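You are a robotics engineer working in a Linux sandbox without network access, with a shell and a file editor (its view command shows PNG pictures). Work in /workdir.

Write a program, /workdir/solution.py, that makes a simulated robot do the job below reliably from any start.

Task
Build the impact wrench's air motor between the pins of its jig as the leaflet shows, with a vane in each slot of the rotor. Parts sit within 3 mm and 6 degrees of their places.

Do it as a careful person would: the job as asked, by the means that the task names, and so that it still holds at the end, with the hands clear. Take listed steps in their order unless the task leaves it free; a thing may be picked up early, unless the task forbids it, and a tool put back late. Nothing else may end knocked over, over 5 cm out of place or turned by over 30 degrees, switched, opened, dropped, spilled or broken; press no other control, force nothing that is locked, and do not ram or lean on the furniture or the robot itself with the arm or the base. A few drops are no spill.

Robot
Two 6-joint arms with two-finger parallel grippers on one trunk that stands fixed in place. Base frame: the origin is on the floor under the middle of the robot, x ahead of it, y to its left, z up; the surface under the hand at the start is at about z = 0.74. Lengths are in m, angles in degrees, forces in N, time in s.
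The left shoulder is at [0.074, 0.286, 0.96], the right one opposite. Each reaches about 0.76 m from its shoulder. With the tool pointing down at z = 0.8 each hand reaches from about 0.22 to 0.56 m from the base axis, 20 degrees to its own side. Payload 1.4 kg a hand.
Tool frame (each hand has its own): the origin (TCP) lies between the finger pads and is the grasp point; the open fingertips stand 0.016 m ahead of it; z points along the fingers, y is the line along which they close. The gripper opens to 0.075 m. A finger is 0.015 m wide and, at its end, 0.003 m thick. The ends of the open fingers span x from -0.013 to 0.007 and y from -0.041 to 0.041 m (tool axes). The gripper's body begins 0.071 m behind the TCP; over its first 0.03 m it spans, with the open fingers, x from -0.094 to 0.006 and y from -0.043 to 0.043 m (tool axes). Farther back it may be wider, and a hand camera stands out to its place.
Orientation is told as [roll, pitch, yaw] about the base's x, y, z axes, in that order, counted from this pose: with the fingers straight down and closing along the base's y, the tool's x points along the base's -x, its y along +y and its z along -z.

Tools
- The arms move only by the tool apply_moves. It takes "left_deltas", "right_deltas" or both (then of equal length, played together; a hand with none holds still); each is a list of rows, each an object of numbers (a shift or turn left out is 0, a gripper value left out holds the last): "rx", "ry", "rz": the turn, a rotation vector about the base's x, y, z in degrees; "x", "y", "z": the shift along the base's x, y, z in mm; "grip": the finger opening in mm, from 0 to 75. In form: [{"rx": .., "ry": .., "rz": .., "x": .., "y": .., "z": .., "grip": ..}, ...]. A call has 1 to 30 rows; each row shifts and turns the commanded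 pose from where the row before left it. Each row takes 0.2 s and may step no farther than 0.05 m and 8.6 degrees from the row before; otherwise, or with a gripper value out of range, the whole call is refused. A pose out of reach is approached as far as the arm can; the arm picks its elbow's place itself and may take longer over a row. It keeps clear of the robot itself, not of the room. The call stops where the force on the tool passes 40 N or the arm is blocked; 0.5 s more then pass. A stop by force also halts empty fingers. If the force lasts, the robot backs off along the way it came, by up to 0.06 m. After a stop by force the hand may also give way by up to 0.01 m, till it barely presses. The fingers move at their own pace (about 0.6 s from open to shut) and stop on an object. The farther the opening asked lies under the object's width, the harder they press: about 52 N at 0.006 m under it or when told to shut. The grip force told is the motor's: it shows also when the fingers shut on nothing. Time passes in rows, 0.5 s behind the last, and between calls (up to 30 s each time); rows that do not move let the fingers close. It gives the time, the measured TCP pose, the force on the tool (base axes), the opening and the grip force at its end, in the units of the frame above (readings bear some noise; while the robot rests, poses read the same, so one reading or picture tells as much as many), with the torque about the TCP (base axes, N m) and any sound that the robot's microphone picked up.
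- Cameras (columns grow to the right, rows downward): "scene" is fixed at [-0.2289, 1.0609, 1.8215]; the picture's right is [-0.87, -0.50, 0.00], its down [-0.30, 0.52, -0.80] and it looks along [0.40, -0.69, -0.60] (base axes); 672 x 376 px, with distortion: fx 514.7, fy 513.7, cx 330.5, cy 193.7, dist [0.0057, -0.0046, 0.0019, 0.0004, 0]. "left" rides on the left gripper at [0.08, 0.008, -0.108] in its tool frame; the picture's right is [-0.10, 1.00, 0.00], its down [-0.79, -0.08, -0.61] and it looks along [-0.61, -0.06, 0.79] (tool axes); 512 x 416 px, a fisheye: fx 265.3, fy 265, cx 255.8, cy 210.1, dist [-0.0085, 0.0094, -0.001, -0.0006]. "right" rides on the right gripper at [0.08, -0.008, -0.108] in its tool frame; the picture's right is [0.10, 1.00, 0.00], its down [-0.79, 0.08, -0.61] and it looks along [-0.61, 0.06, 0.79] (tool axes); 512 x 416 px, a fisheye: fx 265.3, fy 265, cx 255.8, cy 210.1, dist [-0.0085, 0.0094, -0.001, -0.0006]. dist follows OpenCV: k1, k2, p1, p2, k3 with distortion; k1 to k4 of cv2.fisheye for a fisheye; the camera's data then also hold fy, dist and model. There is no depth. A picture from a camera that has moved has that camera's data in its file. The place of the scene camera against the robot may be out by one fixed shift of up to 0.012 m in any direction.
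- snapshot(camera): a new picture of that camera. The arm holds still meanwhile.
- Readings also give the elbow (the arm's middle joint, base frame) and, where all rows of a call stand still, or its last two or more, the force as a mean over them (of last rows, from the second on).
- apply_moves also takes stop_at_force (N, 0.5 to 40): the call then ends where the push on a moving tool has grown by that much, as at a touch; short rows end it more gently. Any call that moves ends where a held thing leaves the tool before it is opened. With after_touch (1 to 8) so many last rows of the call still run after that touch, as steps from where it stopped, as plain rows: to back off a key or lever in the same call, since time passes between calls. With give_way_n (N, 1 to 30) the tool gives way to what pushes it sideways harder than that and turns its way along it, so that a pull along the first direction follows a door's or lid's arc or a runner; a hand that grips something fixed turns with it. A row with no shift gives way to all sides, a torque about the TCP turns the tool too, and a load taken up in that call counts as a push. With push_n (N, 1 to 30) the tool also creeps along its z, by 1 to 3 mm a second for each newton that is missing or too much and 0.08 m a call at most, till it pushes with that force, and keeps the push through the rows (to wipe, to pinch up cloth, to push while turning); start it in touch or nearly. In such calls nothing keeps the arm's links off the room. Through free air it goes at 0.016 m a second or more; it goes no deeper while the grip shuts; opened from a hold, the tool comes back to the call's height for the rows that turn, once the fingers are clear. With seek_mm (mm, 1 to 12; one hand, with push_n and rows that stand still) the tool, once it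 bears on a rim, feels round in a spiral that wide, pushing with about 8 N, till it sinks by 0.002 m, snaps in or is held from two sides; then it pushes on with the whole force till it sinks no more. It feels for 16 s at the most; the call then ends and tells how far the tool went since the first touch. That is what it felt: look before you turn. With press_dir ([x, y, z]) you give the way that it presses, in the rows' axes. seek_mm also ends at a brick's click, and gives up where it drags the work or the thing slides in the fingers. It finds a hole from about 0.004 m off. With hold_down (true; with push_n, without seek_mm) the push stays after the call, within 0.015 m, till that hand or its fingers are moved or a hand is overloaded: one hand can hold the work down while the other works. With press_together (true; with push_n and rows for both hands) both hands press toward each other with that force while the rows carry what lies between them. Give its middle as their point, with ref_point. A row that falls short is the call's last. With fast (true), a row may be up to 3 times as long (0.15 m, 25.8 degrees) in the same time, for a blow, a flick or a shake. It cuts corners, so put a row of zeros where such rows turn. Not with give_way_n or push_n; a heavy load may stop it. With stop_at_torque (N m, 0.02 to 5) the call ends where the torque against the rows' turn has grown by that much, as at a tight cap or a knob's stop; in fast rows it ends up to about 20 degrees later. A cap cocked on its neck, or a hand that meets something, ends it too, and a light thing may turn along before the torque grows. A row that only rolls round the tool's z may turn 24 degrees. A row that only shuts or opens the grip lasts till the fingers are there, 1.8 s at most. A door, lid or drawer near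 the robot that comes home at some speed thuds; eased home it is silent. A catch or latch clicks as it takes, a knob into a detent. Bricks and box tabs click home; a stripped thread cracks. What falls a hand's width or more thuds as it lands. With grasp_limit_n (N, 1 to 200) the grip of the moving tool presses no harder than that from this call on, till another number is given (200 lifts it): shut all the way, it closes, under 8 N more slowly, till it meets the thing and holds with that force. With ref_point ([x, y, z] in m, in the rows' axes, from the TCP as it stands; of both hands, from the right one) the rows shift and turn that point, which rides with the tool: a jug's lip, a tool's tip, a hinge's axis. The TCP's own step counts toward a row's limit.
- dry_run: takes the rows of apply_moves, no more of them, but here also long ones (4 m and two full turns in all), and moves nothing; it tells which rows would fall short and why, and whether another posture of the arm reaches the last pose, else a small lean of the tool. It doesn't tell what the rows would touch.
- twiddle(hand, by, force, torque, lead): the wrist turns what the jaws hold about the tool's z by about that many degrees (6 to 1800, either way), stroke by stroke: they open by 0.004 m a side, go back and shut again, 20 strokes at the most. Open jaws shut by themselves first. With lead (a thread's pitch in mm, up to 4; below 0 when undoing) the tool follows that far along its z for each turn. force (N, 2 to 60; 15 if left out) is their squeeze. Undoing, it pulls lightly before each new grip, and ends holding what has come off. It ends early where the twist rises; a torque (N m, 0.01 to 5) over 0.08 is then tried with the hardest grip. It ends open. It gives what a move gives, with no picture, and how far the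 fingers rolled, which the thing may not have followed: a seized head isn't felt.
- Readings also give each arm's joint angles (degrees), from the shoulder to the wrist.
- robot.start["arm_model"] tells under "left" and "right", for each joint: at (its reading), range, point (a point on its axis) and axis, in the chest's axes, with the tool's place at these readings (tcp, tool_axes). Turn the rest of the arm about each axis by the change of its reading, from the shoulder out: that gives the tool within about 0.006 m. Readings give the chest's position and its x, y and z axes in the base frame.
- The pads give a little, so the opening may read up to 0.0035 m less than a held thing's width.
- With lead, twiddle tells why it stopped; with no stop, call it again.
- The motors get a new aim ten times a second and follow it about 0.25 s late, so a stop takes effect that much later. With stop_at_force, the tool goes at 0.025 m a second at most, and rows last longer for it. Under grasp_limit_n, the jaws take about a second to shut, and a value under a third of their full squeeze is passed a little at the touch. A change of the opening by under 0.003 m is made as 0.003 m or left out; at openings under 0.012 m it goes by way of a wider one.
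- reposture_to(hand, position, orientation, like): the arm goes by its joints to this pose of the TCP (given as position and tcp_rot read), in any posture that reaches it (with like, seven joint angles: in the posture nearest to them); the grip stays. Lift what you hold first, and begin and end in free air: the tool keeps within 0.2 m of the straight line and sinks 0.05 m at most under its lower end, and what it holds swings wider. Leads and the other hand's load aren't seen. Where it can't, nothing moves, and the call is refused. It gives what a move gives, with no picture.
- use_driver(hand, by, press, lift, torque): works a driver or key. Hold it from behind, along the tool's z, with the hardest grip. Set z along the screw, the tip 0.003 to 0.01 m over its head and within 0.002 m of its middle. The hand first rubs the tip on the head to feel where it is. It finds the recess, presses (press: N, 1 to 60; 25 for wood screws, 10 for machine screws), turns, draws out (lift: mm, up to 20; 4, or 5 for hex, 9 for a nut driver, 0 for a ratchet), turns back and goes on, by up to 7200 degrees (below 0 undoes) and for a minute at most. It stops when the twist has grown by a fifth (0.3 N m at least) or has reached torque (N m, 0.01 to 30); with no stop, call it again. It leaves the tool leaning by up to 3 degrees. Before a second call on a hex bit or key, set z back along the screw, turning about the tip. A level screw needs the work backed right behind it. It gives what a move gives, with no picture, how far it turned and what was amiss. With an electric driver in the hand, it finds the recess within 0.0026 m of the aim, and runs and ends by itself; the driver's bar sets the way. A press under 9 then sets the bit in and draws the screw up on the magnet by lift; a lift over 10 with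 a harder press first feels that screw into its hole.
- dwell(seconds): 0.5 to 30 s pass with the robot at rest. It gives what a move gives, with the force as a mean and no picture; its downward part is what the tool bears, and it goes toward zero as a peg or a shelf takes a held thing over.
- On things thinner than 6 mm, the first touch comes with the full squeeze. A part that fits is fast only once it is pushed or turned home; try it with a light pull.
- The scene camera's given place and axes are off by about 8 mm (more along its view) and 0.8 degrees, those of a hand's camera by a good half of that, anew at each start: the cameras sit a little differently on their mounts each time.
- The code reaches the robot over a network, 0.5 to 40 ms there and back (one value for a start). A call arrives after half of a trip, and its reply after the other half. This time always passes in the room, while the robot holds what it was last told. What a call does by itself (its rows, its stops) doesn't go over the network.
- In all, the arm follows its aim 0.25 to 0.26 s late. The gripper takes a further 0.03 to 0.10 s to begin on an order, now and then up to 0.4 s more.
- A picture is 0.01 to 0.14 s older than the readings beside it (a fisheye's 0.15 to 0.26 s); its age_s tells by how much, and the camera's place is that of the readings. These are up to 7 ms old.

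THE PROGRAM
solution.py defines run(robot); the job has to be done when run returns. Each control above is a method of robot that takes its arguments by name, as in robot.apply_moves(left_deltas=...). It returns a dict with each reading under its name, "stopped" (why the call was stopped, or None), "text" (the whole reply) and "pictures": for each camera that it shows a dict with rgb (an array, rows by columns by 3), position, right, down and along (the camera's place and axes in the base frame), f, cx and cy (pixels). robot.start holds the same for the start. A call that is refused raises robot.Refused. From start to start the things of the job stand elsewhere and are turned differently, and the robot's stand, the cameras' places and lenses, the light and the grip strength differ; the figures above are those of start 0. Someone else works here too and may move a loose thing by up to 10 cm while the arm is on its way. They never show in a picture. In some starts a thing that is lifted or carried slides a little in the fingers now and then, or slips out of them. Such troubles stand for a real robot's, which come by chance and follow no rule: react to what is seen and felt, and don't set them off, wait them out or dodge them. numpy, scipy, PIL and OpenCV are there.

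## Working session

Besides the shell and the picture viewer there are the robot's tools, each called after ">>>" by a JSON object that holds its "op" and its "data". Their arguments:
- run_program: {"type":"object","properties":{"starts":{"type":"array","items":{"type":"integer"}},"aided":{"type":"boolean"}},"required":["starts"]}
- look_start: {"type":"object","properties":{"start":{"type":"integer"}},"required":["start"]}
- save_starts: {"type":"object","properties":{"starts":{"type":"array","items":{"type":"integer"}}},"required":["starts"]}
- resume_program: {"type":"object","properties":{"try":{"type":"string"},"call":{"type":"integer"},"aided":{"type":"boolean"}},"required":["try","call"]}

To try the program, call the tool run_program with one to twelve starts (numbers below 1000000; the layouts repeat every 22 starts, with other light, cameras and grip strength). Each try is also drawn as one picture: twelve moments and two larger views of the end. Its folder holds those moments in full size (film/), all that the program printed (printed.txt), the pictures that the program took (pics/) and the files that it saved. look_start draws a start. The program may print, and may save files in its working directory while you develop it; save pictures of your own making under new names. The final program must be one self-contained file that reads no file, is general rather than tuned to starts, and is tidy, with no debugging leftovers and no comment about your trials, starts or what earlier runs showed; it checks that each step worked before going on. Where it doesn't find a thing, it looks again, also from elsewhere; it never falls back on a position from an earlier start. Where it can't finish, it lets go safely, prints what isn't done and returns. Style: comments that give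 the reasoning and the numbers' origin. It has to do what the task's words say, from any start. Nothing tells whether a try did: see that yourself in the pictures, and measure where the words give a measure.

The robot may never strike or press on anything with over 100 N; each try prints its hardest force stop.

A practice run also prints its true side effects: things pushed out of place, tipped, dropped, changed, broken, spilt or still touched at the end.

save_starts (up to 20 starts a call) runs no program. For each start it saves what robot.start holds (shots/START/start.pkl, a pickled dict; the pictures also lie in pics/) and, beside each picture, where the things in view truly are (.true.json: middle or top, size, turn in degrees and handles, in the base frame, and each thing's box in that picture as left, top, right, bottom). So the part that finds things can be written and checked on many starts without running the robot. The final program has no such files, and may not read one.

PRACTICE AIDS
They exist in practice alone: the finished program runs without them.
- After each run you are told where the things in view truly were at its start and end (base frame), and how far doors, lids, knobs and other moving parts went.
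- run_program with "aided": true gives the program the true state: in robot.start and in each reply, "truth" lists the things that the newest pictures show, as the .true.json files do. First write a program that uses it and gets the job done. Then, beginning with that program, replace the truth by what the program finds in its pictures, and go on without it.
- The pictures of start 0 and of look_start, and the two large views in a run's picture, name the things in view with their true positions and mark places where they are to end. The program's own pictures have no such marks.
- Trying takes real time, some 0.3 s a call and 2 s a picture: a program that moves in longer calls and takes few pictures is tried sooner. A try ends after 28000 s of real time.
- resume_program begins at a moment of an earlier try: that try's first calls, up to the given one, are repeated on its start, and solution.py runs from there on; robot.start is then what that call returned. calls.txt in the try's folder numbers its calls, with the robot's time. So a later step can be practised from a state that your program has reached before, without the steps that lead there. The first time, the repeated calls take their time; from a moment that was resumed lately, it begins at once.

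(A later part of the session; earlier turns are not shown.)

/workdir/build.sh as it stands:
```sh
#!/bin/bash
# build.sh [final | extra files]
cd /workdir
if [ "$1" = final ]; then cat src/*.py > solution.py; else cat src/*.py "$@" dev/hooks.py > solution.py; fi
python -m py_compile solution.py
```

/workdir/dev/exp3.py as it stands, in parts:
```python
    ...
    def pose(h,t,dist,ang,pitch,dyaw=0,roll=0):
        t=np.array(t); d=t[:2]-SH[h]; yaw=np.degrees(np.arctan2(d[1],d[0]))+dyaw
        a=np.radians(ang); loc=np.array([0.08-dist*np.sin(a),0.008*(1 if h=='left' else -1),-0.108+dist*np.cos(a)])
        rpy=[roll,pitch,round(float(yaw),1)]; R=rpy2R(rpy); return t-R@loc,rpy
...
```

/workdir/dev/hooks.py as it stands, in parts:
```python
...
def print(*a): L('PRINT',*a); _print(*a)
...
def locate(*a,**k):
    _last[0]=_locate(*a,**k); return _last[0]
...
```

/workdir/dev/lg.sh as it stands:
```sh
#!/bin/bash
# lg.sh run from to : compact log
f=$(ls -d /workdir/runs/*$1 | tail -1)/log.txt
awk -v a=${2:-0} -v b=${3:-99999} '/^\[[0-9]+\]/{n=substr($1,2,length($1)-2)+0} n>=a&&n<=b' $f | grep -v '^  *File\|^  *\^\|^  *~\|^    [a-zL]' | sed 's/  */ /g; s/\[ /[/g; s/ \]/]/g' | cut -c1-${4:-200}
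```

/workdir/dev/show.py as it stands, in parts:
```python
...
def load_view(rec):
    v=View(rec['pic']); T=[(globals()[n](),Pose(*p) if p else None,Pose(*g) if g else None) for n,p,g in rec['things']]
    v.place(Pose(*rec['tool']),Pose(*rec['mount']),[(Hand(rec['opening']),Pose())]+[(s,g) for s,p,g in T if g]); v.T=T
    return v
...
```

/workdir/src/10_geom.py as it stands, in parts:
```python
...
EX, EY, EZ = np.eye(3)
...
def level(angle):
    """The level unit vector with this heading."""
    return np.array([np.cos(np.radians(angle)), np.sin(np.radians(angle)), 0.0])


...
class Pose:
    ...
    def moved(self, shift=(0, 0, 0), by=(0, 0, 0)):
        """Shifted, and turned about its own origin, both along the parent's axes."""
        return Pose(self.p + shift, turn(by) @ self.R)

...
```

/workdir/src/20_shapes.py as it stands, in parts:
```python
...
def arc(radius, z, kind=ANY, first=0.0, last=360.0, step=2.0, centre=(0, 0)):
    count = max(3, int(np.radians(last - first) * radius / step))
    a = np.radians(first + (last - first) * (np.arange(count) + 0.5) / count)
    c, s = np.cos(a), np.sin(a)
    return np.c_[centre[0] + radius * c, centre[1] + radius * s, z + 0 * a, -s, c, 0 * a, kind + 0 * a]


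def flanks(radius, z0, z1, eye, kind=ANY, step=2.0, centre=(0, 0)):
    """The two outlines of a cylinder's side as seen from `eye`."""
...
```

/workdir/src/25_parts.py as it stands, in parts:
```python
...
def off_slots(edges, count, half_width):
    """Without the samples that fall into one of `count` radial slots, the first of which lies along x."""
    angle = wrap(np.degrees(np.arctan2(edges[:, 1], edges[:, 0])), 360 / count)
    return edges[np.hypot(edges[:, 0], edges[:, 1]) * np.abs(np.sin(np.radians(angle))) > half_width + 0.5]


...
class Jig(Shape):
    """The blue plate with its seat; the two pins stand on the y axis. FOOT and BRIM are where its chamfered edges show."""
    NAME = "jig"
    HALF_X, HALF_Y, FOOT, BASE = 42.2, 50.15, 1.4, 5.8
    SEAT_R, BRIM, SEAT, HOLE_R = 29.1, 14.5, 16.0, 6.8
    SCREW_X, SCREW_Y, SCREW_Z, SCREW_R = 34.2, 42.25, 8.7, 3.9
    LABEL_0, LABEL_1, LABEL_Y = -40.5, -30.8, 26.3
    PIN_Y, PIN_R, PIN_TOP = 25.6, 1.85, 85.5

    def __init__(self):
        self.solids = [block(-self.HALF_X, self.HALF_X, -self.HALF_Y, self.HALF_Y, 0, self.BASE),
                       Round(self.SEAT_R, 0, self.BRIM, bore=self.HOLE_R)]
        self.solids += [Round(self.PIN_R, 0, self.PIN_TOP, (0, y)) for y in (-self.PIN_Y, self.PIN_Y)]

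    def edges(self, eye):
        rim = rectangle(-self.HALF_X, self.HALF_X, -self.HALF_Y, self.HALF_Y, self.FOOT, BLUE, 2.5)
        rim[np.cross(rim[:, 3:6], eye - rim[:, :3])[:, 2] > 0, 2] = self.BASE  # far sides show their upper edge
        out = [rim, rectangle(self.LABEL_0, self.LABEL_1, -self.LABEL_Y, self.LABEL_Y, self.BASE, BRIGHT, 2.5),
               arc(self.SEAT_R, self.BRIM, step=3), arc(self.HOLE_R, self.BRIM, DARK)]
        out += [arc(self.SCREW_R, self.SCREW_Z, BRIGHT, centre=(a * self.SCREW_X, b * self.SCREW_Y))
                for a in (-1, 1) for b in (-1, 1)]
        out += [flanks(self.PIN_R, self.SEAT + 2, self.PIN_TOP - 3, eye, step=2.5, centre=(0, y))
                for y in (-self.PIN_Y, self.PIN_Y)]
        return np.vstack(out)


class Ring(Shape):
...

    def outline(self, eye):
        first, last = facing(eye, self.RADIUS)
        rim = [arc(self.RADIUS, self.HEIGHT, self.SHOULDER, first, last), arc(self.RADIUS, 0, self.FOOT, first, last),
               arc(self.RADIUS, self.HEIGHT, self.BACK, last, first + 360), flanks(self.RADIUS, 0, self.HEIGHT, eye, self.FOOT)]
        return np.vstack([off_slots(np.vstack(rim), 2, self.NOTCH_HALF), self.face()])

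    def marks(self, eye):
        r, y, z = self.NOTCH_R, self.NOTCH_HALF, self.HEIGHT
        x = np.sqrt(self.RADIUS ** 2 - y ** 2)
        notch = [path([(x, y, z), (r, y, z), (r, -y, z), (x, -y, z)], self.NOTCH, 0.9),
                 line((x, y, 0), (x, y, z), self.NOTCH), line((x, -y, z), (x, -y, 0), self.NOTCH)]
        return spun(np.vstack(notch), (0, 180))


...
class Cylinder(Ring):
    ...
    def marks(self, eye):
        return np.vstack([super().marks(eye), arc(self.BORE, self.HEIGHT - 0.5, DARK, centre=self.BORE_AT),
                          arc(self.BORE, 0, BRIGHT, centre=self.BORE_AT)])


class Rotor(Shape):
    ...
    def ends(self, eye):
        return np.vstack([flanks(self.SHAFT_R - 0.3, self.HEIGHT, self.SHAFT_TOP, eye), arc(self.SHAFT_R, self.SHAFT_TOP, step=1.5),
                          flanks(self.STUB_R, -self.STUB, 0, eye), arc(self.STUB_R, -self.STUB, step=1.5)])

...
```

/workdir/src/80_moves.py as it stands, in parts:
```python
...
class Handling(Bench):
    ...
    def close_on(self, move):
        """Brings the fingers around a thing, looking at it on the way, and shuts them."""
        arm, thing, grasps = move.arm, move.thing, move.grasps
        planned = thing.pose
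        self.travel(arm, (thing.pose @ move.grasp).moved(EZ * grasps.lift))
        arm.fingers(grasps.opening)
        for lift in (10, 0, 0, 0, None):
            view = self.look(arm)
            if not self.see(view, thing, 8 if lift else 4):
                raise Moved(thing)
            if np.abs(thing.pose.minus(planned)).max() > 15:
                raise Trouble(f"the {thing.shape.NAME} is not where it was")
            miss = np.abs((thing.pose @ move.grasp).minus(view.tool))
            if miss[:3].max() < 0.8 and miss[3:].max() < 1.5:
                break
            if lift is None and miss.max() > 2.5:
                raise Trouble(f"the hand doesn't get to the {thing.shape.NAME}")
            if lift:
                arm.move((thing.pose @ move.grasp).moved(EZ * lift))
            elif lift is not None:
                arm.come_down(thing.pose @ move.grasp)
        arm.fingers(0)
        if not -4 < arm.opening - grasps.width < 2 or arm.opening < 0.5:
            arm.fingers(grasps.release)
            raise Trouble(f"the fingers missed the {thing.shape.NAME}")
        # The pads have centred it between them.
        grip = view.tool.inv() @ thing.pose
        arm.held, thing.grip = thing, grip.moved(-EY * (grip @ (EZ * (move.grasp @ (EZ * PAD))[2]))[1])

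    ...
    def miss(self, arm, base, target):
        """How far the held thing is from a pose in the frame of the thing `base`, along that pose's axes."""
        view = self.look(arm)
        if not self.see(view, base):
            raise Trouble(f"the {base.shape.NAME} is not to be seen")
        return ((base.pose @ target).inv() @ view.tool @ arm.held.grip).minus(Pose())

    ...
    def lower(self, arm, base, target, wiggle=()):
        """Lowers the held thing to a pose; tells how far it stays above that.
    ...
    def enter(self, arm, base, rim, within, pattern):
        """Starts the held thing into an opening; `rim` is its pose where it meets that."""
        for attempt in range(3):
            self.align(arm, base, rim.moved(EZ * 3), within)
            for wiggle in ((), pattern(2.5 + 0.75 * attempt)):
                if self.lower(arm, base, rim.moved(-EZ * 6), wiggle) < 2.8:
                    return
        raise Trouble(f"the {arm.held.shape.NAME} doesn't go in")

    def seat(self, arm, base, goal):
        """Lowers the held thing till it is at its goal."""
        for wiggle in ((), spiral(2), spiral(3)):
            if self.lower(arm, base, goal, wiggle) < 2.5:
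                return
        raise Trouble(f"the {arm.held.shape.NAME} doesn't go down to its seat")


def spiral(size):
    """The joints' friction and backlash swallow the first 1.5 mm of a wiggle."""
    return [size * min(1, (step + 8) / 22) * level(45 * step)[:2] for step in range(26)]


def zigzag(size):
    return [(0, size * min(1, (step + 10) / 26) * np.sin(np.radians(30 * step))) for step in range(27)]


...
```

>>> {"op": "run_program", "data": {"starts": [0,13]}}

```text
start 0: the program ran to its end; ended at 162 s after 116 calls; force stops 0; side effects: none; picture: runs/018_start0/film.png
truly, at the start (base frame, m): black end plate middle [0.399, 0.132, 0.746], turned -38.0 degrees; motor cylinder middle [0.384, -0.029, 0.76], turned -17.0 degrees; slotted rotor middle [0.511, -0.147, 0.783], turned -91.0 degrees; bronze end plate middle [0.528, 0.141, 0.746], turned -145.0 degrees; fibre vane middle [0.401, -0.111, 0.764], turned -91.0 degrees; fibre vane middle [0.446, -0.111, 0.764], turned -91.0 degrees; fibre vane middle [0.4, -0.146, 0.764], turned -91.0 degrees; fibre vane middle [0.445, -0.146, 0.764], turned -91.0 degrees; fibre vane middle [0.4, -0.181, 0.764], turned -91.0 degrees; fibre vane middle [0.445, -0.181, 0.764], turned -91.0 degrees; chisel grease pot middle [0.346, -0.337, 0.76], turned -90.0 degrees; spare motor brush middle [0.421, -0.377, 0.754], turned -90.0 degrees; vane rack middle [0.463, -0.147, 0.749], turned -91.0 degrees; red pot lid middle [0.348, -0.428, 0.745], turned 90.0 degrees; spare motor brush middle [0.421, -0.437, 0.754], turned -90.0 degrees; care kit tray middle [0.181, -0.432, 0.752], turned -90.0 degrees
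truly, at the end (base frame, m): black end plate middle [0.501, 0.005, 0.762], turned -90.0 degrees; motor cylinder middle [0.501, 0.005, 0.788], turned -90.0 degrees; slotted rotor middle [0.511, -0.147, 0.783], turned -91.0 degrees; bronze end plate middle [0.528, 0.141, 0.746], turned -145.0 degrees; fibre vane middle [0.401, -0.111, 0.764], turned -91.0 degrees; fibre vane middle [0.446, -0.111, 0.764], turned -91.0 degrees; fibre vane middle [0.4, -0.146, 0.764], turned -91.0 degrees; fibre vane middle [0.445, -0.146, 0.764], turned -91.0 degrees; fibre vane middle [0.4, -0.181, 0.764], turned -91.0 degrees; fibre vane middle [0.445, -0.181, 0.764], turned -91.0 degrees; vane rack middle [0.463, -0.147, 0.749], turned -91.0 degrees; chisel grease pot middle [0.346, -0.337, 0.76], turned -90.0 degrees; air motor leaflet middle [0.686, 0.053, 0.873], turned -88.0 degrees; steel planet gear middle [0.366, 0.406, 0.746], turned -90.0 degrees; steel planet gear middle [0.366, 0.354, 0.746], turned -90.0 degrees; steel planet gear middle [0.366, 0.458, 0.746], turned -90.0 degrees
ution.py", line 1504, in bring
    self.pick(move)
    ~~~~~~~~~^^^^^^
  File "solution.py", line 1408, in pick
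    self.close_on(move)
    ~~~~~~~~~~~~~^^^^^^
  File "solution.py", line 1654, in g
    L('>>',name,*[P(x) if isinstance(x,Pose) else x for x in a if isinstance(x,(Pose,int,float))]); r=f(self,*a,**k)
                                                                                                      ~^^^^^^^^^^^^^
  File "solution.py", line 1394, in close_on
    raise Trouble(f"the hand doesn't get to the {thing.shape.NAME}")
<run_path>.Trouble: the hand doesn't get to the rotor

start 13: the program ran to its end; ended at 166 s after 121 calls; force stops 0; side effects: vm liner is still touched; picture: runs/018_start13/film.png
truly, at the start (base frame, m): black end plate middle [0.51, 0.163, 0.746], turned 101.0 degrees; motor cylinder middle [0.52, 0.072, 0.76], turned -102.0 degrees; slotted rotor middle [0.62, -0.204, 0.783], turned -83.0 degrees; bronze end plate middle [0.651, 0.165, 0.746], turned -69.0 degrees; fibre vane middle [0.506, -0.182, 0.764], turned -83.0 degrees; fibre vane middle [0.551, -0.176, 0.764], turned -83.0 degrees; fibre vane middle [0.51, -0.216, 0.764], turned -83.0 degrees; fibre vane middle [0.555, -0.211, 0.764], turned -83.0 degrees; fibre vane middle [0.514, -0.251, 0.764], turned -83.0 degrees; fibre vane middle [0.559, -0.246, 0.764], turned -83.0 degrees; steel planet gear middle [0.466, 0.408, 0.746], turned -90.0 degrees; steel planet gear middle [0.466, 0.46, 0.746], turned -90.0 degrees; steel planet gear middle [0.466, 0.356, 0.746], turned -90.0 degrees; chisel grease pot middle [0.446, -0.387, 0.76], turned -90.0 degrees; steel planet gear middle [0.466, 0.304, 0.746], turned -90.0 degrees; care kit tray middle [0.281, -0.482, 0.752], turned -90.0 degrees
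truly, at the end (base frame, m): black end plate middle [0.601, -0.045, 0.762], turned 89.0 degrees; motor cylinder middle [0.601, -0.046, 0.843], turned -92.0 degrees; slotted rotor middle [0.62, -0.204, 0.783], turned -83.0 degrees; bronze end plate middle [0.651, 0.165, 0.746], turned -69.0 degrees; fibre vane middle [0.506, -0.182, 0.764], turned -83.0 degrees; fibre vane middle [0.551, -0.176, 0.764], turned -83.0 degrees; fibre vane middle [0.51, -0.216, 0.764], turned -83.0 degrees; fibre vane middle [0.555, -0.211, 0.764], turned -83.0 degrees; fibre vane middle [0.559, -0.246, 0.764], turned -83.0 degrees; air motor leaflet middle [0.798, -0.045, 0.873], turned -90.0 degrees; vane rack middle [0.573, -0.209, 0.749], turned -83.0 degrees; steel planet gear middle [0.466, 0.408, 0.746], turned -90.0 degrees; steel planet gear middle [0.466, 0.356, 0.746], turned -90.0 degrees; steel planet gear middle [0.466, 0.46, 0.746], turned -90.0 degrees; steel planet gear middle [0.466, 0.304, 0.746], turned -90.0 degrees; bronze planet gear middle [0.521, 0.403, 0.745], turned -90.0 degrees
Traceback (most recent call last):
  File "solution.py", line 1638, in run
    try: _run(Spy(robot))
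         ~~~~^^^^^^^^^^^^
  File "solution.py", line 1575, in run
    job.fit_ring(job.cylinder, ON_BLACK)
    ~~~~~~~~~~~~^^^^^^^^^^^^^^^^^^^^^^^^
  File "solution.py", line 1522, in fit_ring
    self.enter(move.arm, self.jig, rim, (0.6, 0.6), spiral)
    ~~~~~~~~~~^^^^^^^^^^^^^^^^^^^^^^^^^^^^^^^^^^^^^^^^^^^^^
  File "solution.py", line 1456, in enter
    raise Trouble(f"the {arm.held.shape.NAME} doesn't go in")
<run_path>.Trouble: the cylinder doesn't go in
```

```bash
cd /workdir && dev/lg.sh 018_start0 100; echo; dev/lg.sh 018_start13 76 | grep -v "grip\|miss"
```

```text
[104] look right A tool [4.6 -155.3 109.9] corr [-0.1 -0.9 0.3 -0.2 0.1 -0.3] lag [0.2 -0.3 0.4] open 33.7 F [0. 0.2 0.7] 
[104] see rotor True 0.78/314 [11.7 -152.8 17.4] y-30.6 t1.4 moved [1.8 -1.1 -0.5 0.6 0.3 0.4]
[107] look right A tool [4.4 -153. 90.] corr [-0.9 1.3 0.7 -0.3 0.2 -0.2] lag [0.1 0.3 1.2] open 33.7 F [0.1 0.8 1.] 
[107] see rotor True 0.74/307 [10.5 -153.1 18.1] y-30.3 t0.8 moved [-1.1 -0.3 0.7 -0.2 0.6 0.3]
[110] look right A tool [4.2 -155.8 78.8] corr [-1.1 1.4 0.8 -0.4 0.2 -0.3] lag [-0.4 0.3 0.5] open 33.7 F [-1.9 -0.2 -0.6] 
[110] see rotor True 0.70/286 [10.7 -152.6 17.8] y-30.4 t0.4 moved [0.2 0.5 -0.3 -0.2 0.3 -0.]
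[113] look right A tool [5.1 -156.5 80.3] corr [-1.6 0.8 1.2 -0.4 0.2 -0.3] lag [-0.2 -0.4 1.] open 33.7 F [-2.5 -0.4 0.7] 
[113] see rotor True 0.73/290 [10.3 -153.3 18.1] y-30.5 t0.2 moved [-0.4 -0.7 0.3 -0.2 0.2 -0.1]
[116] look right A tool [5.5 -155.5 79.4] corr [-1.5 1. 1.1 -0.5 0.2 -0.4] lag [0. -0.5 0.9] open 33.7 F [-1.8 0.1 0.2] 
[116] see rotor True 0.67/297 [13.2 -152.4 16.5] y-31.6 t0.5 moved [2.8 0.9 -1.6 -0.6 0.2 -1.1]
[116] Traceback (most recent call last):
<run_path>.Trouble: the hand doesn't get to the rotor

[116] cpu 29

[76] look right A tool [-90.6 111.2 71.1] corr [-1.3 1. -1.5 -0.3 0.2 0.1] lag [-4.5 -3.5 -6.7] open 53.3 F [0.9 0.9 -4.5] held [-86.8 113.5 35.5] y-101.0 t2.5
[79] look right A tool [-8.5 -9.6 129.9] corr [0.3 -1.2 0.1 -0.1 0. -0.2] lag [-4.3 -3.8 -3.1] open 53.3 F [-0.4 -0.1 -1.5] held [-4.6 -6.1 94.3] y-90.4 t1.4
[79] >> align [0. 0. 88.5] y-90.0 t0.0
[82] look right A tool [-6.5 -1.1 121.2] corr [-0.6 1.2 -0.3 -0.1 0.1 0.1] lag [-5.5 -3.3 -5.5] open 53.3 F [0.9 1.4 -2.6] held [-2.3 3.1 85.6] y-89.5 t0.5
[85] look right A tool [-4.3 -4.1 122.3] corr [-0.8 1.6 -0.6 -0.1 0.1 0.1] lag [-5.1 -3.6 -6.9] open 53.3 F [4.8 1.7 -3.2] held [0.2 -0.1 86.8] y-90.1 t0.2
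[85] >> lower [0. 0. 79.5] y-90.0 t0.0
[88] look right A tool [-4.9 -4. 118.9] corr [-0.8 1.4 0.1 -0.1 -0. 0.1] lag [-5.5 -3.3 -3.6] open 53.3 F [4.5 1.7 0.2] held [-0.1 0.3 83.4] y-89.8 t0.3
[88] << lower 3.9
[88] >> lower [0. 0. 79.5] y-90.0 t0.0
[91] look right A tool [-4.6 -4.7 118.9] corr [-0.1 -0.4 0.3 -0. -0. -0.2] lag [-5.8 -2.1 -3.9] open 53.3 F [3.7 0.5 1.6] held [0.1 -0.3 83.4] y-90.1 t0.4
[91] << lower 3.9
[91] >> align [0. 0. 88.5] y-90.0 t0.0
[94] look right A tool [-3.8 -3.2 126.6] corr [-0.7 1.6 -0.3 -0.1 0.1 -0.] lag [-4.5 -2.6 -4.6] open 53.3 F [1.9 0.8 -1.9] held [0.9 1. 91.1] y-90.1 t0.2
[97] look right A tool [-5.3 -5. 122.4] corr [-0.7 1.5 -0.4 -0.1 0.1 0.1] lag [-5.2 -3.3 -6.1] open 53.3 F [3.9 1.1 -3.5] held [-0.7 -0.8 86.9] y-89.5 t0.1
[100] look right A tool [-4.3 -4.3 125.7] corr [-1.1 1.4 0.1 -0.1 0.1 0.1] lag [-4.6 -3.3 -4.9] open 53.3 F [-3.6 -0.3 -3.] held [0.2 -0.1 90.2] y-90.3 t0.1
[100] >> lower [0. 0. 79.5] y-90.0 t0.0
[103] look right A tool [-4.6 -3.7 118.9] corr [-0.6 1.3 0.8 -0.1 0. -0.] lag [-5.2 -2.8 -1.7] open 53.3 F [2.4 1.2 2.] held [-0. 0.7 83.4] y-89.8 t0.3
[103] << lower 3.9
[103] >> lower [0. 0. 79.5] y-90.0 t0.0
[106] look right A tool [-4.6 -3.9 118.5] corr [-0.3 0.1 0.6 0. 0.1 -0.] lag [-5.4 -1.7 -2.] open 53.3 F [2.9 -0.4 1.3] held [-0.1 0.8 83.] y-89.5 t0.7
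[106] << lower 3.5
[106] >> align [0. 0. 88.5] y-90.0 t0.0
[109] look right A tool [-5.2 -4.2 121.8] corr [-0.8 1.4 -0.4 -0.1 0.1 0.] lag [-5.6 -3.2 -6.7] open 53.3 F [4.2 2.6 -2.7] held [-0.7 -0. 86.1] y-89.8 t0.3
[112] look right A tool [-4. -3.7 126.] corr [-0.8 1.6 -0.1 -0.2 0.1 0.1] lag [-4.8 -2.7 -5.1] open 53.3 F [2. 1.3 -2.3] held [0.7 0.6 90.4] y-90.4 t0.1
[115] look right A tool [-4.9 -5. 122.8] corr [-1.2 1.4 -0.5 -0.2 0.1 0.1] lag [-4.8 -3.2 -6.] open 53.3 F [5.2 2.2 -2.8] held [-0.3 -0.6 87.2] y-89.7 t0.2
[115] >> lower [0. 0. 79.5] y-90.0 t0.0
[118] look right A tool [-4.5 -4.9 119.] corr [-0.3 -0. 0.5 -0. -0. -0.1] lag [-5.5 -2.4 -3.1] open 53.3 F [2.7 0.7 0.8] held [0.2 -0.4 83.5] y-90.2 t0.5
[118] << lower 4.0
[118] >> lower [0. 0. 79.5] y-90.0 t0.0
[121] look right A tool [-4.2 -4.9 118.7] corr [-0. -0.2 0.4 0. 0. -0.1] lag [-5.6 -2.2 -3.3] open 53.3 F [0.6 0.3 -0.7] held [0.2 -0.1 83.2] y-89.9 t0.9
[121] << lower 3.7
[121] Traceback (most recent call last):
<run_path>.Trouble: the cylinder doesn't go in

[121] cpu 25
```

```bash
cd /workdir && python dev/show.py 018_start13 3 500 85,88,121 held && cp tmp/a.png tmp/b.png && python dev/show.py 018_start0 3 500 110,113,116 Rotor && python -c "
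import cv2,numpy as np
a,b=cv2.imread('tmp/a.png'),cv2.imread('tmp/b.png'); w=min(a.shape[1],b.shape[1]); cv2.imwrite('tmp/a.png',np.vstack([b[:,:w],a[:,:w]]))"
```

```text
(no output)
```

View /workdir/tmp/a.png

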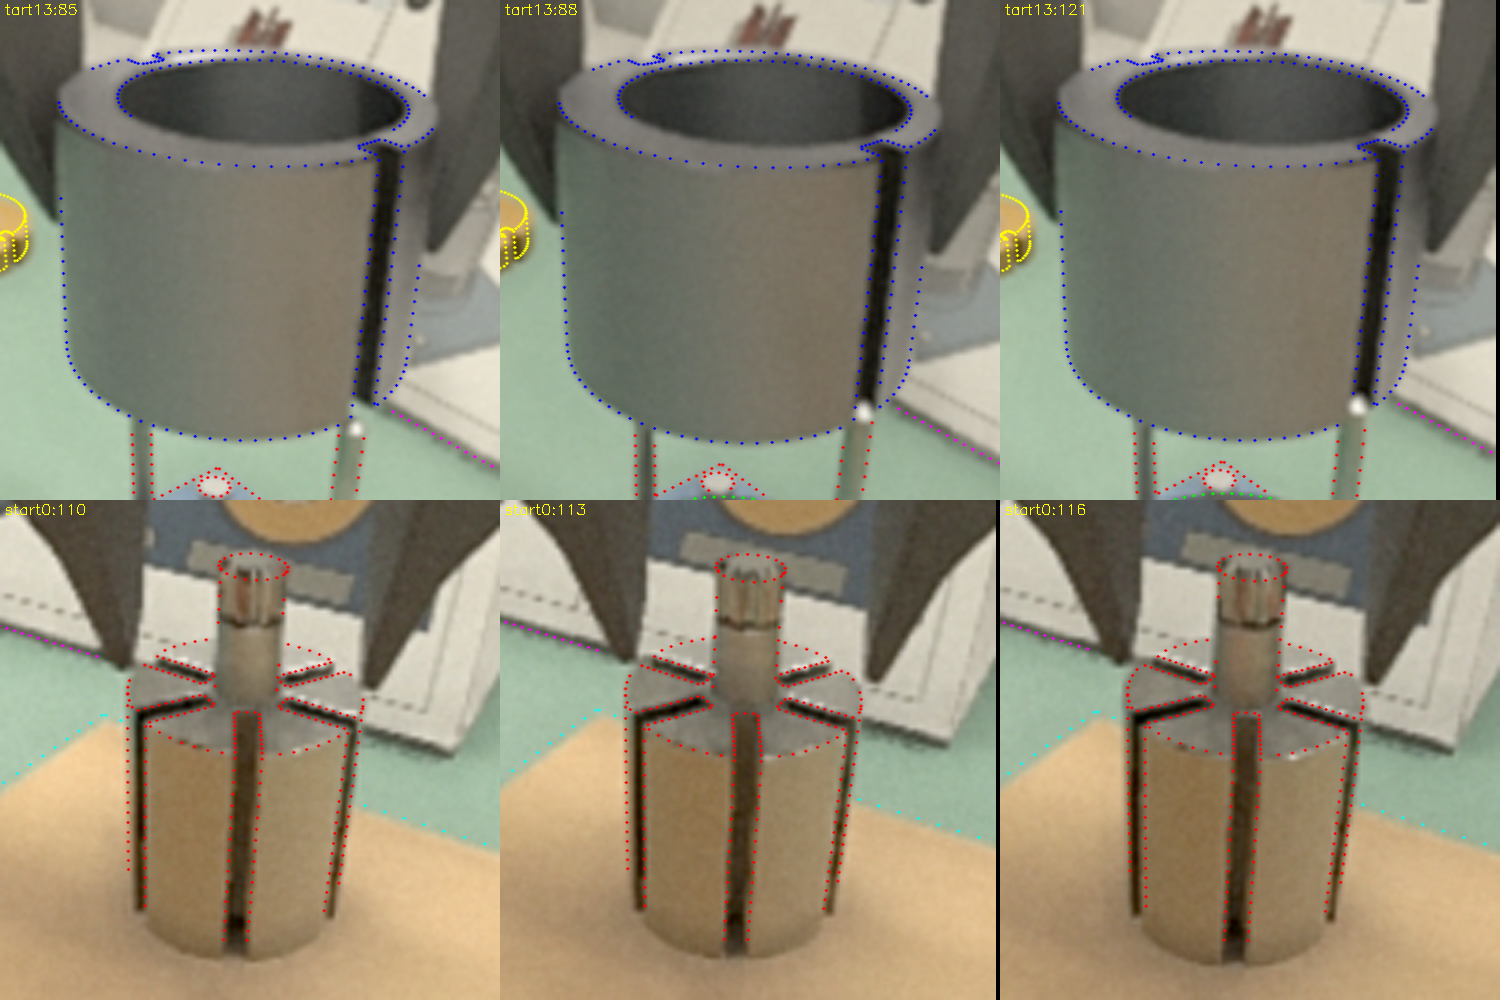

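```bash
cd /workdir && python - <<'E'
s=open('src/25_parts.py').read()
old=s[s.index("    def outline(self, eye):\n        rim = off_slots(np.vstack([arc(self.RADIUS, self.HEIGHT)"):s.index("    def marks(self, eye):\n        r, y, z = self.SLOT_R")]
new='''    def rims(self):
        return off_slots(np.vstack([arc(self.RADIUS, self.HEIGHT), arc(self.RADIUS, 0)]), 6, self.SLOT_HALF)

    def outline(self, eye):
        return np.vstack([self.rims(), flanks(self.RADIUS, 0, self.HEIGHT, eye), self.ends(eye)])

    def edges(self, eye):
        """Without the flanks: they mirror what is behind them, and the nearest slot would be taken for them."""
        return np.vstack([self.rims(), self.ends(eye), self.marks(eye)])

'''
s=s.replace(old,new).replace("PIN_Y, PIN_R, PIN_TOP = 25.6, 1.85, 85.5","PIN_Y, PIN_R, PIN_TOP = 25.6, 1.85, 84.5")
open('src/25_parts.py','w').write(s)
s=open('src/80_moves.py').read()
s=s.replace("""            for wiggle in ((), pattern(2.5 + 0.75 * attempt)):
                if self.lower(arm, base, rim.moved(-EZ * 6), wiggle) < 2.8:""","""            for wiggle in ((), pattern(4 + attempt)):
                if self.lower(arm, base, rim.moved(-EZ * 7), wiggle) < 3.5:""")
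s=s.replace("for wiggle in ((), spiral(2), spiral(3)):","for wiggle in ((), spiral(2.5), spiral(4)):")
s=s.replace('''    """The joints' friction and backlash swallow the first 1.5 mm of a wiggle."""
    return [size * min(1, (step + 8) / 22) * level(45 * step)[:2] for step in range(26)]''','''    """Friction and backlash swallow the first 2 mm of a wiggle."""
    return [radius * level(36 * step)[:2] for step, radius in enumerate(np.linspace(1.5, size, int(10 * size)))]''')
s=s.replace('''    return [(0, size * min(1, (step + 10) / 26) * np.sin(np.radians(30 * step))) for step in range(27)]''','''    return [(0, y) for x, y in spiral(size)]''')
s=s.replace("if miss[:3].max() < 0.8 and miss[3:].max() < 1.5:","if miss[:3].max() < 1.0 and miss[3:].max() < 1.5:").replace("if lift is None and miss.max() > 2.5:","if lift is None and miss.max() > 3:")
open('src/80_moves.py','w').write(s)
E
cat > tmp/e3.py <<'E'
import sys; sys.argv=['x']; __name__='x'
exec(open('/workdir/dev/show.py').read())
V=pickle.load(open('/workdir/runs/018_start0/views.pkl','rb'))
for n in (104,107,110,113,116):
    v=load_view(V[n]); s,p,g=v.T[6]; known=[(a,b) for a,b,g in v.T if b and not g and a is not s]
    f=locate(v,s,[p],[4,4,2,1,1,4],known,12,15); print(n,f.pose.p,'%.1f %.1f %.2f'%(f.pose.yaw,f.pose.tilt,f.score),f.count)
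E
python tmp/e3.py; cat tmp/r1.py | head -30; time python tmp/r1.py
```

```text
104 [  11.69 -152.75   17.26] -30.6 1.3 0.81 272
107 [  10.16 -153.32   18.07] -30.7 0.4 0.78 276
110 [  10.34 -153.11   18.06] -31.2 0.3 0.75 252
113 [  10.16 -153.56   18.07] -31.0 0.2 0.76 253
116 [   9.65 -153.6    18.37] -30.8 0.0 0.73 259
import sys; sys.argv=sys.argv[:1]+['x']+sys.argv[1:]; __name__='x'
exec(open('/workdir/dev/show.py').read())
import time
MID={7:(89,-146),9:(65,-129),14:(68,-152),17:(80,-152),18:(45,-149)}
ims=[]
for S,ns in ((7,(29,44)),(7,(41,44)),(14,(29,35)),(14,(35,38)),(17,(29,32)),(18,(32,49)),(18,(32,52)),(18,(46,52))):
    V=pickle.load(open(f'runs/012_start{S}/views.pkl','rb'))
    vs=[load_view(V[n]) for n in ns]; known=[(s,p) for s,p,g in vs[0].T if p and not isinstance(s,Rotor)]; sh=Rotor(); t0=time.time()
    for d in ((-18,0),(0,6)):
        sp=Pose(np.r_[np.array(MID[S])+d,0]); f=find_fallen_rotor(vs,sh,sp,known)
        print(S,ns,'%.2f'%(f.score),(f.pose@(EZ*20)).round(),'tilt %.0f way %.0f'%(f.pose.tilt,heading(f.pose.R[:,2])),[(round(heading(a)),round(57*a[2])) for a in grain(vs,sp.p+EZ*18,2)],end=' | ')
    print('%.1fs'%(time.time()-t0))
7 (29, 44) 0.53 [  90. -147.   22.] tilt 62 way -1 [(0, 28), (12, -37)] | 7 (29, 44) 0.50 [  93. -149.   18.] tilt 63 way -1 [(0, 24), (12, -33)] | 11.0s
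7 (41, 44) 0.51 [  88. -145.   22.] tilt 59 way -3 [(-4, 28), (32, -37)] | 7 (41, 44) 0.49 [  93. -149.   19.] tilt 63 way -1 [(0, 24), (28, -28)] | 10.7s
14 (29, 35) 0.57 [  65. -153.   16.] tilt 90 way -3 [(0, -5), (-72, -28)] | 14 (29, 35) 0.57 [  65. -153.   16.] tilt 91 way -2 [(0, -5), (72, -19)] | 12.2s
14 (35, 38) 0.46 [  65. -149.   17.] tilt 92 way -4 [(-4, 0), (28, -37)] | 14 (35, 38) 0.61 [  67. -151.   15.] tilt 90 way -3 [(-4, 0), (24, -33)] | 11.4s
17 (29, 32) 0.52 [  77. -153.   19.] tilt 79 way -6 [(-4, 10), (76, -5)] | 17 (29, 32) 0.49 [  78. -153.   20.] tilt 76 way -6 [(-4, 19), (-88, 0)] | 7.1s
18 (32, 49) 0.55 [  43. -150.   16.] tilt 90 way -33 [(-36, 5), (16, -37)] | 18 (32, 49) 0.53 [  43. -150.   16.] tilt 89 way -34 [(-36, 5), (28, -37)] | 11.0s
18 (32, 52) 0.59 [  44. -150.   14.] tilt 90 way -33 [(-32, -5), (68, 28)] | 18 (32, 52) 0.47 [  44. -148.   18.] tilt 104 way -29 [(-28, -15), (-12, -37)] | 11.6s
18 (46, 52) 0.55 [  43. -149.   15.] tilt 90 way -33 [(-32, -5), (-4, -28)] | 18 (46, 52) 0.57 [  43. -150.   15.] tilt 90 way -33 [(-28, -5), (20, -37)] | 11.6s
real	1m27.562s
user	1m23.370s
sys	0m4.232s
```

```bash
cd /workdir && ./build.sh
```

```text
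(no output)
```

>>> {"op": "run_program", "data": {"starts": [0,13]}}

```text
start 0: the program ran to its end; ended at 263 s after 190 calls; force stops 0; side effects: vm vane is still touched; picture: runs/019_start0/film.png
truly, at the start (base frame, m): black end plate middle [0.399, 0.132, 0.746], turned -38.0 degrees; motor cylinder middle [0.384, -0.029, 0.76], turned -17.0 degrees; slotted rotor middle [0.511, -0.147, 0.783], turned -91.0 degrees; bronze end plate middle [0.528, 0.141, 0.746], turned -145.0 degrees; fibre vane middle [0.401, -0.111, 0.764], turned -91.0 degrees; fibre vane middle [0.446, -0.111, 0.764], turned -91.0 degrees; fibre vane middle [0.4, -0.146, 0.764], turned -91.0 degrees; fibre vane middle [0.445, -0.146, 0.764], turned -91.0 degrees; fibre vane middle [0.4, -0.181, 0.764], turned -91.0 degrees; fibre vane middle [0.445, -0.181, 0.764], turned -91.0 degrees; chisel grease pot middle [0.346, -0.337, 0.76], turned -90.0 degrees; spare motor brush middle [0.421, -0.377, 0.754], turned -90.0 degrees; vane rack middle [0.463, -0.147, 0.749], turned -91.0 degrees; red pot lid middle [0.348, -0.428, 0.745], turned 90.0 degrees; spare motor brush middle [0.421, -0.437, 0.754], turned -90.0 degrees; care kit tray middle [0.181, -0.432, 0.752], turned -90.0 degrees
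truly, at the end (base frame, m): black end plate middle [0.501, 0.005, 0.762], turned -90.0 degrees; motor cylinder middle [0.501, 0.005, 0.788], turned -90.0 degrees; slotted rotor middle [0.5, 0.005, 0.793], turned -150.0 degrees; bronze end plate middle [0.528, 0.141, 0.746], turned -145.0 degrees; fibre vane middle [0.401, -0.111, 0.764], turned -91.0 degrees; fibre vane middle [0.446, -0.111, 0.764], turned -91.0 degrees; fibre vane middle [0.4, -0.146, 0.764], turned -91.0 degrees; fibre vane middle [0.445, -0.146, 0.764], turned -91.0 degrees; fibre vane middle [0.535, 0.031, 0.874], turned -150.0 degrees; fibre vane middle [0.445, -0.181, 0.764], turned -91.0 degrees; air motor leaflet middle [0.686, 0.053, 0.873], turned -88.0 degrees; vane rack middle [0.463, -0.147, 0.749], turned -91.0 degrees; steel planet gear middle [0.366, 0.406, 0.746], turned -90.0 degrees; steel planet gear middle [0.366, 0.354, 0.746], turned -90.0 degrees; steel planet gear middle [0.366, 0.458, 0.746], turned -90.0 degrees; small ball bearing middle [0.421, 0.405, 0.744], turned -90.0 degrees
                        ~^^^^^^^^^^^^^
  File "solution.py", line 1435, in align
    arm.come_down(base.pose @ target @ arm.held.grip.inv())
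    ~~~~~~~~~~~~~^^^^^^^^^^^^^^^^^^^^^^^^^^^^^^^^^^^^^^^^^^
  File "solution.py", line 923, in come_down
    self.follow([swung, aim], pace=4)
    ~~~~~~~~~~~^^^^^^^^^^^^^^^^^^^^^^
  File "solution.py", line 908, in follow
    self.play(rows)
    ~~~~~~~~~^^^^^^
  File "solution.py", line 897, in play
    raise Trouble(f"the {self.side} arm was stopped ({reply['stopped'] or 'it fell short'})")
<run_path>.Trouble: the right arm was stopped (it fell short)

start 13: the program ran to its end; ended at 255 s after 196 calls; force stops 0; side effects: none; picture: runs/019_start13/film.png
truly, at the start (base frame, m): black end plate middle [0.51, 0.163, 0.746], turned 101.0 degrees; motor cylinder middle [0.52, 0.072, 0.76], turned -102.0 degrees; slotted rotor middle [0.62, -0.204, 0.783], turned -83.0 degrees; bronze end plate middle [0.651, 0.165, 0.746], turned -69.0 degrees; fibre vane middle [0.506, -0.182, 0.764], turned -83.0 degrees; fibre vane middle [0.551, -0.176, 0.764], turned -83.0 degrees; fibre vane middle [0.51, -0.216, 0.764], turned -83.0 degrees; fibre vane middle [0.555, -0.211, 0.764], turned -83.0 degrees; fibre vane middle [0.514, -0.251, 0.764], turned -83.0 degrees; fibre vane middle [0.559, -0.246, 0.764], turned -83.0 degrees; steel planet gear middle [0.466, 0.408, 0.746], turned -90.0 degrees; steel planet gear middle [0.466, 0.46, 0.746], turned -90.0 degrees; steel planet gear middle [0.466, 0.356, 0.746], turned -90.0 degrees; chisel grease pot middle [0.446, -0.387, 0.76], turned -90.0 degrees; steel planet gear middle [0.466, 0.304, 0.746], turned -90.0 degrees; care kit tray middle [0.281, -0.482, 0.752], turned -90.0 degrees
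truly, at the end (base frame, m): black end plate middle [0.601, -0.045, 0.762], turned 90.0 degrees; motor cylinder middle [0.601, -0.045, 0.788], turned -90.0 degrees; slotted rotor middle [0.601, -0.045, 0.793], turned -30.0 degrees; bronze end plate middle [0.651, 0.165, 0.746], turned -69.0 degrees; fibre vane middle [0.504, -0.182, 0.764], turned -83.0 degrees; fibre vane middle [0.549, -0.177, 0.764], turned -83.0 degrees; fibre vane middle [0.508, -0.217, 0.764], turned -83.0 degrees; fibre vane middle [0.553, -0.211, 0.764], turned -83.0 degrees; fibre vane middle [0.513, -0.251, 0.764], turned -83.0 degrees; fibre vane middle [0.557, -0.246, 0.764], turned -83.0 degrees; vane rack middle [0.571, -0.209, 0.749], turned -83.0 degrees; chisel grease pot middle [0.446, -0.387, 0.76], turned -90.0 degrees; spare motor brush middle [0.521, -0.427, 0.754], turned -90.0 degrees; spare motor brush middle [0.521, -0.487, 0.754], turned -90.0 degrees; red pot lid middle [0.448, -0.478, 0.745], turned 90.0 degrees; care kit tray middle [0.281, -0.482, 0.752], turned -90.0 degrees
^^^^^^^^^^^^^^^^^^^^^^^^^^^^^^^^^^^
  File "solution.py", line 1510, in bring
    self.pick(move)
    ~~~~~~~~~^^^^^^
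  File "solution.py", line 1414, in pick
    self.close_on(move)
    ~~~~~~~~~~~~~^^^^^^
  File "solution.py", line 1660, in g
    L('>>',name,*[P(x) if isinstance(x,Pose) else x for x in a if isinstance(x,(Pose,int,float))]); r=f(self,*a,**k)
                                                                                                      ~^^^^^^^^^^^^^
  File "solution.py", line 1393, in close_on
    raise Moved(thing)
<run_path>.Moved: the vane is gone from where it was
```

```bash
cd /workdir; dev/lg.sh 019_start0 112 | grep -v grip | sed 's/corr.*held/held/; s/corr.*open/open/'; echo; dev/lg.sh 019_start13 176 | sed 's/corr.*held/held/; s/corr.*open/open/'
```

```text
[114] look right A tool [-5. -2.8 138.5] held [-3.3 -2.5 78.1] y-110.7 t2.1
[114] >> align [3. 0. 71.] y-110.0 t0.0
[117] look right A tool [-2.6 0.8 129.9] held [1.4 1. 69.6] y-110.1 t0.4
[117] miss [-0.4 -1.9 -1.4 0.2 -0.4 -0.1]
[120] look right A tool [-0.1 -0.9 132.7] held [3.9 -0. 72.5] y-109.6 t0.3
[120] miss [-0.3 0.9 1.5 0.2 0.2 0.4]
[120] >> lower [3. 0. 61.] y-110.0 t0.0
[123] look right A tool [-0.8 -1.2 120.9] held [3.2 -0.5 60.6] y-109.7 t0.2
[123] miss [0.4 0.3 -0.4 0.2 0. 0.3]
[123] << lower -0.4
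[123] >> lower [3. 0. 48.] y-110.0 t0.0
[126] look right A tool [-1.6 -1.9 104.8] held [1.7 -1.4 44.4] y-110.6 t0.6
[126] miss [1.8 -0.7 -3.6 -0.5 -0.4 -0.6]
[126] << lower -3.6
[126] >> align [0. 0. 42.] y-110.0 t0.0
[129] look right A tool [-4.4 0.1 102.3] held [-0.5 0.6 42.] y-110.4 t0.2
[129] miss [-0.4 -0.7 0. 0.1 -0.2 -0.4]
[132] look right A tool [-3.5 -1.6 101.9] held [0.9 -0.8 41.6] y-109.9 t0.4
[132] miss [0.4 1.1 -0.4 0.4 0.2 0.1]
[135] look right A tool [-3.6 -0.5 102.7] held [0. 0.4 42.3] y-109.9 t0.3
[135] miss [-0.4 -0.1 0.3 -0.3 0.1 0.1]
[135] >> lower [0. 0. 32.] y-110.0 t0.0
[138] look right A tool [-4.3 -1.3 91.4] held [-0.6 -0.4 31.] y-110.5 t0.3
[138] miss [0.6 -0.4 -1. -0.2 0.1 -0.5]
[138] << lower -1.0
[138] >> lower [0. 0. 28.] y-110.0 t0.0
[141] look right A tool [-4.3 -1.1 88.6] held [-0. -0. 28.5] y-109.1 t0.7
[141] miss [0.1 -0. 0.5 0.4 0.5 0.9]
[141] << lower 0.5
[141] >> let_go
[145] look right A tool [-0.2 1.7 119.] open 19.2 F [0.8 -0.5 -1.3] 
[145] see rotor True 0.65/175 [-0.3 -0. 28.2] y-109.3 t0.0 moved [-0.5 -0.1 -0.1 -0.1 0.4 -0.4]
[145] plan vane right merit 65 pick yaw 89 lean 30 set yaw 30 lean 30 goal [10.4 6.2 53.2] y-150.0 t0.0 4.4s
[145] plan rotor left merit 58 pick yaw -68 lean 20 set yaw -49 lean 20 goal [-0.3 -0. 28.2] y-90.0 t0.0 0.5s
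[145] >> close_on
[150] look left A tool [-1.4 4.6 118.9] open 34.2 F [3.6 -1.6 0.2] 
[150] see rotor True 0.72/148 [-0.1 0.2 28.1] y-109.6 t0.1 moved [0.2 0.3 -0. -0.1 0. -0.2]
[153] look left A tool [-2.1 3.8 101.5] open 34.2 F [3.8 -2.1 0.3] 
[153] see rotor True 0.63/144 [0. 0.3 28.1] y-108.3 t0.1 moved [0.2 0.1 -0.1 0. 0. 1.2]
[156] look left A tool [-0.1 3.3 92.] open 34.2 F [-3.2 1.5 -0.5] 
[156] see rotor True 0.65/140 [-0.1 0.3 28.1] y-109.2 t0.0 moved [-0.1 -0. 0. 0. -0. -0.9]
[159] look left A tool [-1.9 3.4 89.8] open 34.2 F [-2.2 1.9 -0.6] 
[159] see rotor True 0.61/137 [-0.5 0.4 28.] y-110.2 t0.0 moved [-0.4 0.1 -0. -0. 0. -1.]
[161] >> let_go
[165] look left A tool [-3.8 3.4 117.] open 19.4 F [0.6 0. -1.3] 
[165] see rotor True 0.55/151 [-0.6 0.1 28.] y-89.9 t0.0 moved [0.1 -0.3 -0.1 0. 0. 0.9]
[165] plan vane right merit 65 pick yaw 89 lean 30 set yaw 30 lean 30 goal [10.1 6.3 53.] y-149.9 t0.0 0.2s
[165] >> close_on
[170] look right A tool [-100.3 -186.9 79.4] open 24.1 F [0.4 -0.3 0.3] 
[170] see rack True 0.83/172 [-38.4 -153.3 1.5] y-91.0 t0.5 moved [-0.1 -1.8 -0.4 -0.1 -0.6 -0.2]
[170] see vane True 0.68/51 [-101.4 -189.2 3.5] y-90.3 t0.4 moved [-0.6 -3.5 -2.4 -0.1 -0.4 0.5]
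[173] look right A tool [-103.6 -188.1 59.1] open 24.1 F [-2.2 0.2 -0.1] 
[173] see rack True 0.85/166 [-39.2 -153.4 1.8] y-91.2 t0.3 moved [-0.8 -0.1 0.3 -0. 0.2 -0.2]
[173] see vane True 0.61/51 [-102.4 -188.3 4.3] y-90.9 t0.2 moved [-1. 0.9 0.9 -0. 0.3 -0.6]
[176] look right A tool [-102. -187.3 50.4] open 24.1 F [0.9 0.5 0.6] 
[176] see rack True 0.85/156 [-39. -150.8 2.5] y-91.3 t0.3 moved [0.3 2.6 0.6 -0.1 0.5 -0.1]
[176] see vane True 0.52/53 [-102.4 -184.5 6.7] y-91.1 t0.5 moved [0. 3.9 2.4 -0.1 0.5 -0.3]
[179] look right - tool [-101.7 -184.9 50.6] open 24.1 F [-0.6 0.5 1.] 
[179] see rack True 0.83/155 [-38.6 -150.5 2.3] y-91.3 t0.3 moved [0.3 0.4 -0.2 -0. -0. -0.]
[179] see vane True 0.66/49 [-102. -185.9 4.5] y-91.1 t0.4 moved [0.4 -1.5 -2.3 -0. -0.1 0.]
[182] look right - tool [-103.1 -186.3 48.7] open 24.1 F [0.9 0.4 -0.6] 
[182] see rack True 0.82/157 [-39.2 -149.8 2.5] y-91.2 t0.3 moved [-0.6 0.7 0.2 0.1 -0. 0.1]
[182] see vane True 0.68/49 [-102.7 -185.3 4.6] y-90.8 t0.5 moved [-0.7 0.7 0.1 0. 0.1 0.3]
[186] look right A tool [-102.9 -188.9 84.2] held [-103.1 -172.8 55.8] y-90.7 t19.8
[189] look right - tool [-10.2 -8.1 129.4] held [-19.4 -13.1 87.2] y-149.8 t29.0
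[189] >> align [-7.5 13.1 43.] y-60.0 t0.0
[190] Traceback (most recent call last):
<run_path>.Trouble: the right arm was stopped (it fell short)

[190] cpu 43

[176] look right A tool [1.4 -1.6 120.7] open 19.2 F [0.9 0.6 -0.4] 
[176] see rotor True 0.63/161 [-0.9 -0.8 27.8] y39.7 t0.0 moved [-0.9 -0.7 -0.5 -0.1 0.3 -0.2]
[176] plan vane right merit 60 pick yaw 97 lean 35 set yaw 30 lean 35 goal [9.8 5.4 52.8] y-150.0 t0.0 2.0s
[176] plan rotor right merit 49 pick yaw 51 lean 35 set yaw 42 lean 35 goal [-0.9 -0.8 27.8] y30.0 t0.0 0.1s
[176] >> close_on
[180] look right A tool [-4.6 -4.9 119.3] open 34.2 F [0.5 -0.4 1.4] 
[180] see rotor True 0.69/163 [-0.1 -0.2 28.] y39.3 t0.0 moved [0.8 0.6 0.1 0. 0. -0.4]
[183] look right A tool [-4.3 -5. 99.7] open 34.2 F [-2.8 -1.5 1.] 
[183] see rotor True 0.68/144 [0.1 -0.1 28.1] y39.5 t0.0 moved [0.2 0.1 0.1 -0. -0. 0.2]
[186] look right A tool [-3.6 -5.2 89.9] open 34.2 F [-2.4 -0.3 0.3] 
[186] see rotor True 0.73/137 [-0.3 -0.1 28.] y40.0 t0.0 moved [-0.4 -0. -0.1 0. 0. 0.5]
[188] >> let_go
[192] look right A tool [-4.6 -5.2 116.6] open 19.0 F [0.9 1.2 -1.8] 
[192] see rotor True 0.68/158 [0.4 -0.2 28.1] y30.1 t0.0 moved [0.3 0.2 0.2 -0. -0.1 -0.1]
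[192] plan vane right merit 60 pick yaw -83 lean 40 set yaw 30 lean 40 goal [11.2 6. 53.1] y30.1 t0.0 0.2s
[192] >> close_on
[196] look right - tool [-86.6 -203.5 75.2] open 24.0 F [-1.5 0.3 -0.1] 
[196] see rack True 0.76/87 [-31.7 -166.8 0.5] y-83.4 t0.2 moved [-3.4 -2.5 1. 0.3 0.7 -0.2]
[196] see vane False 0.34/53 [-85.8 -206.4 2.9] y-83.2 t0.9 moved [0. 0. 0. 0. 0. 0.]
[196] Traceback (most recent call last):
<run_path>.Moved: the vane is gone from where it was

[196] cpu 30
```

```bash
cd /workdir && python dev/show.py 019_start0 4 400 170,182,186,189 190,130,330,330 && cp tmp/a.png tmp/b.png && python dev/show.py 019_start0 4 400 170,182,186,189 190,130,330,330 nomarks && cp tmp/a.png tmp/c.png && python dev/show.py 019_start13 1 400 196 - && python -c "
import cv2,numpy as np
a,b,c=[cv2.imread(f'tmp/{x}.png') for x in 'abc']; m=np.vstack([b,c]); o=np.zeros((m.shape[0],m.shape[1]+a.shape[1],3),np.uint8); o[:,:m.shape[1]]=m; o[:a.shape[0],m.shape[1]:]=a; cv2.imwrite('tmp/a.png',o)"; dev/lg.sh 019_start0 186 189 | grep grip
```

```text
[186] grip 0.50/16 [-20.9 0.7 -6.1 -0. -20. 0.]
[189] grip 0.79/48 [18.3 -0.5 6.8 0.2 30. 0.]
```

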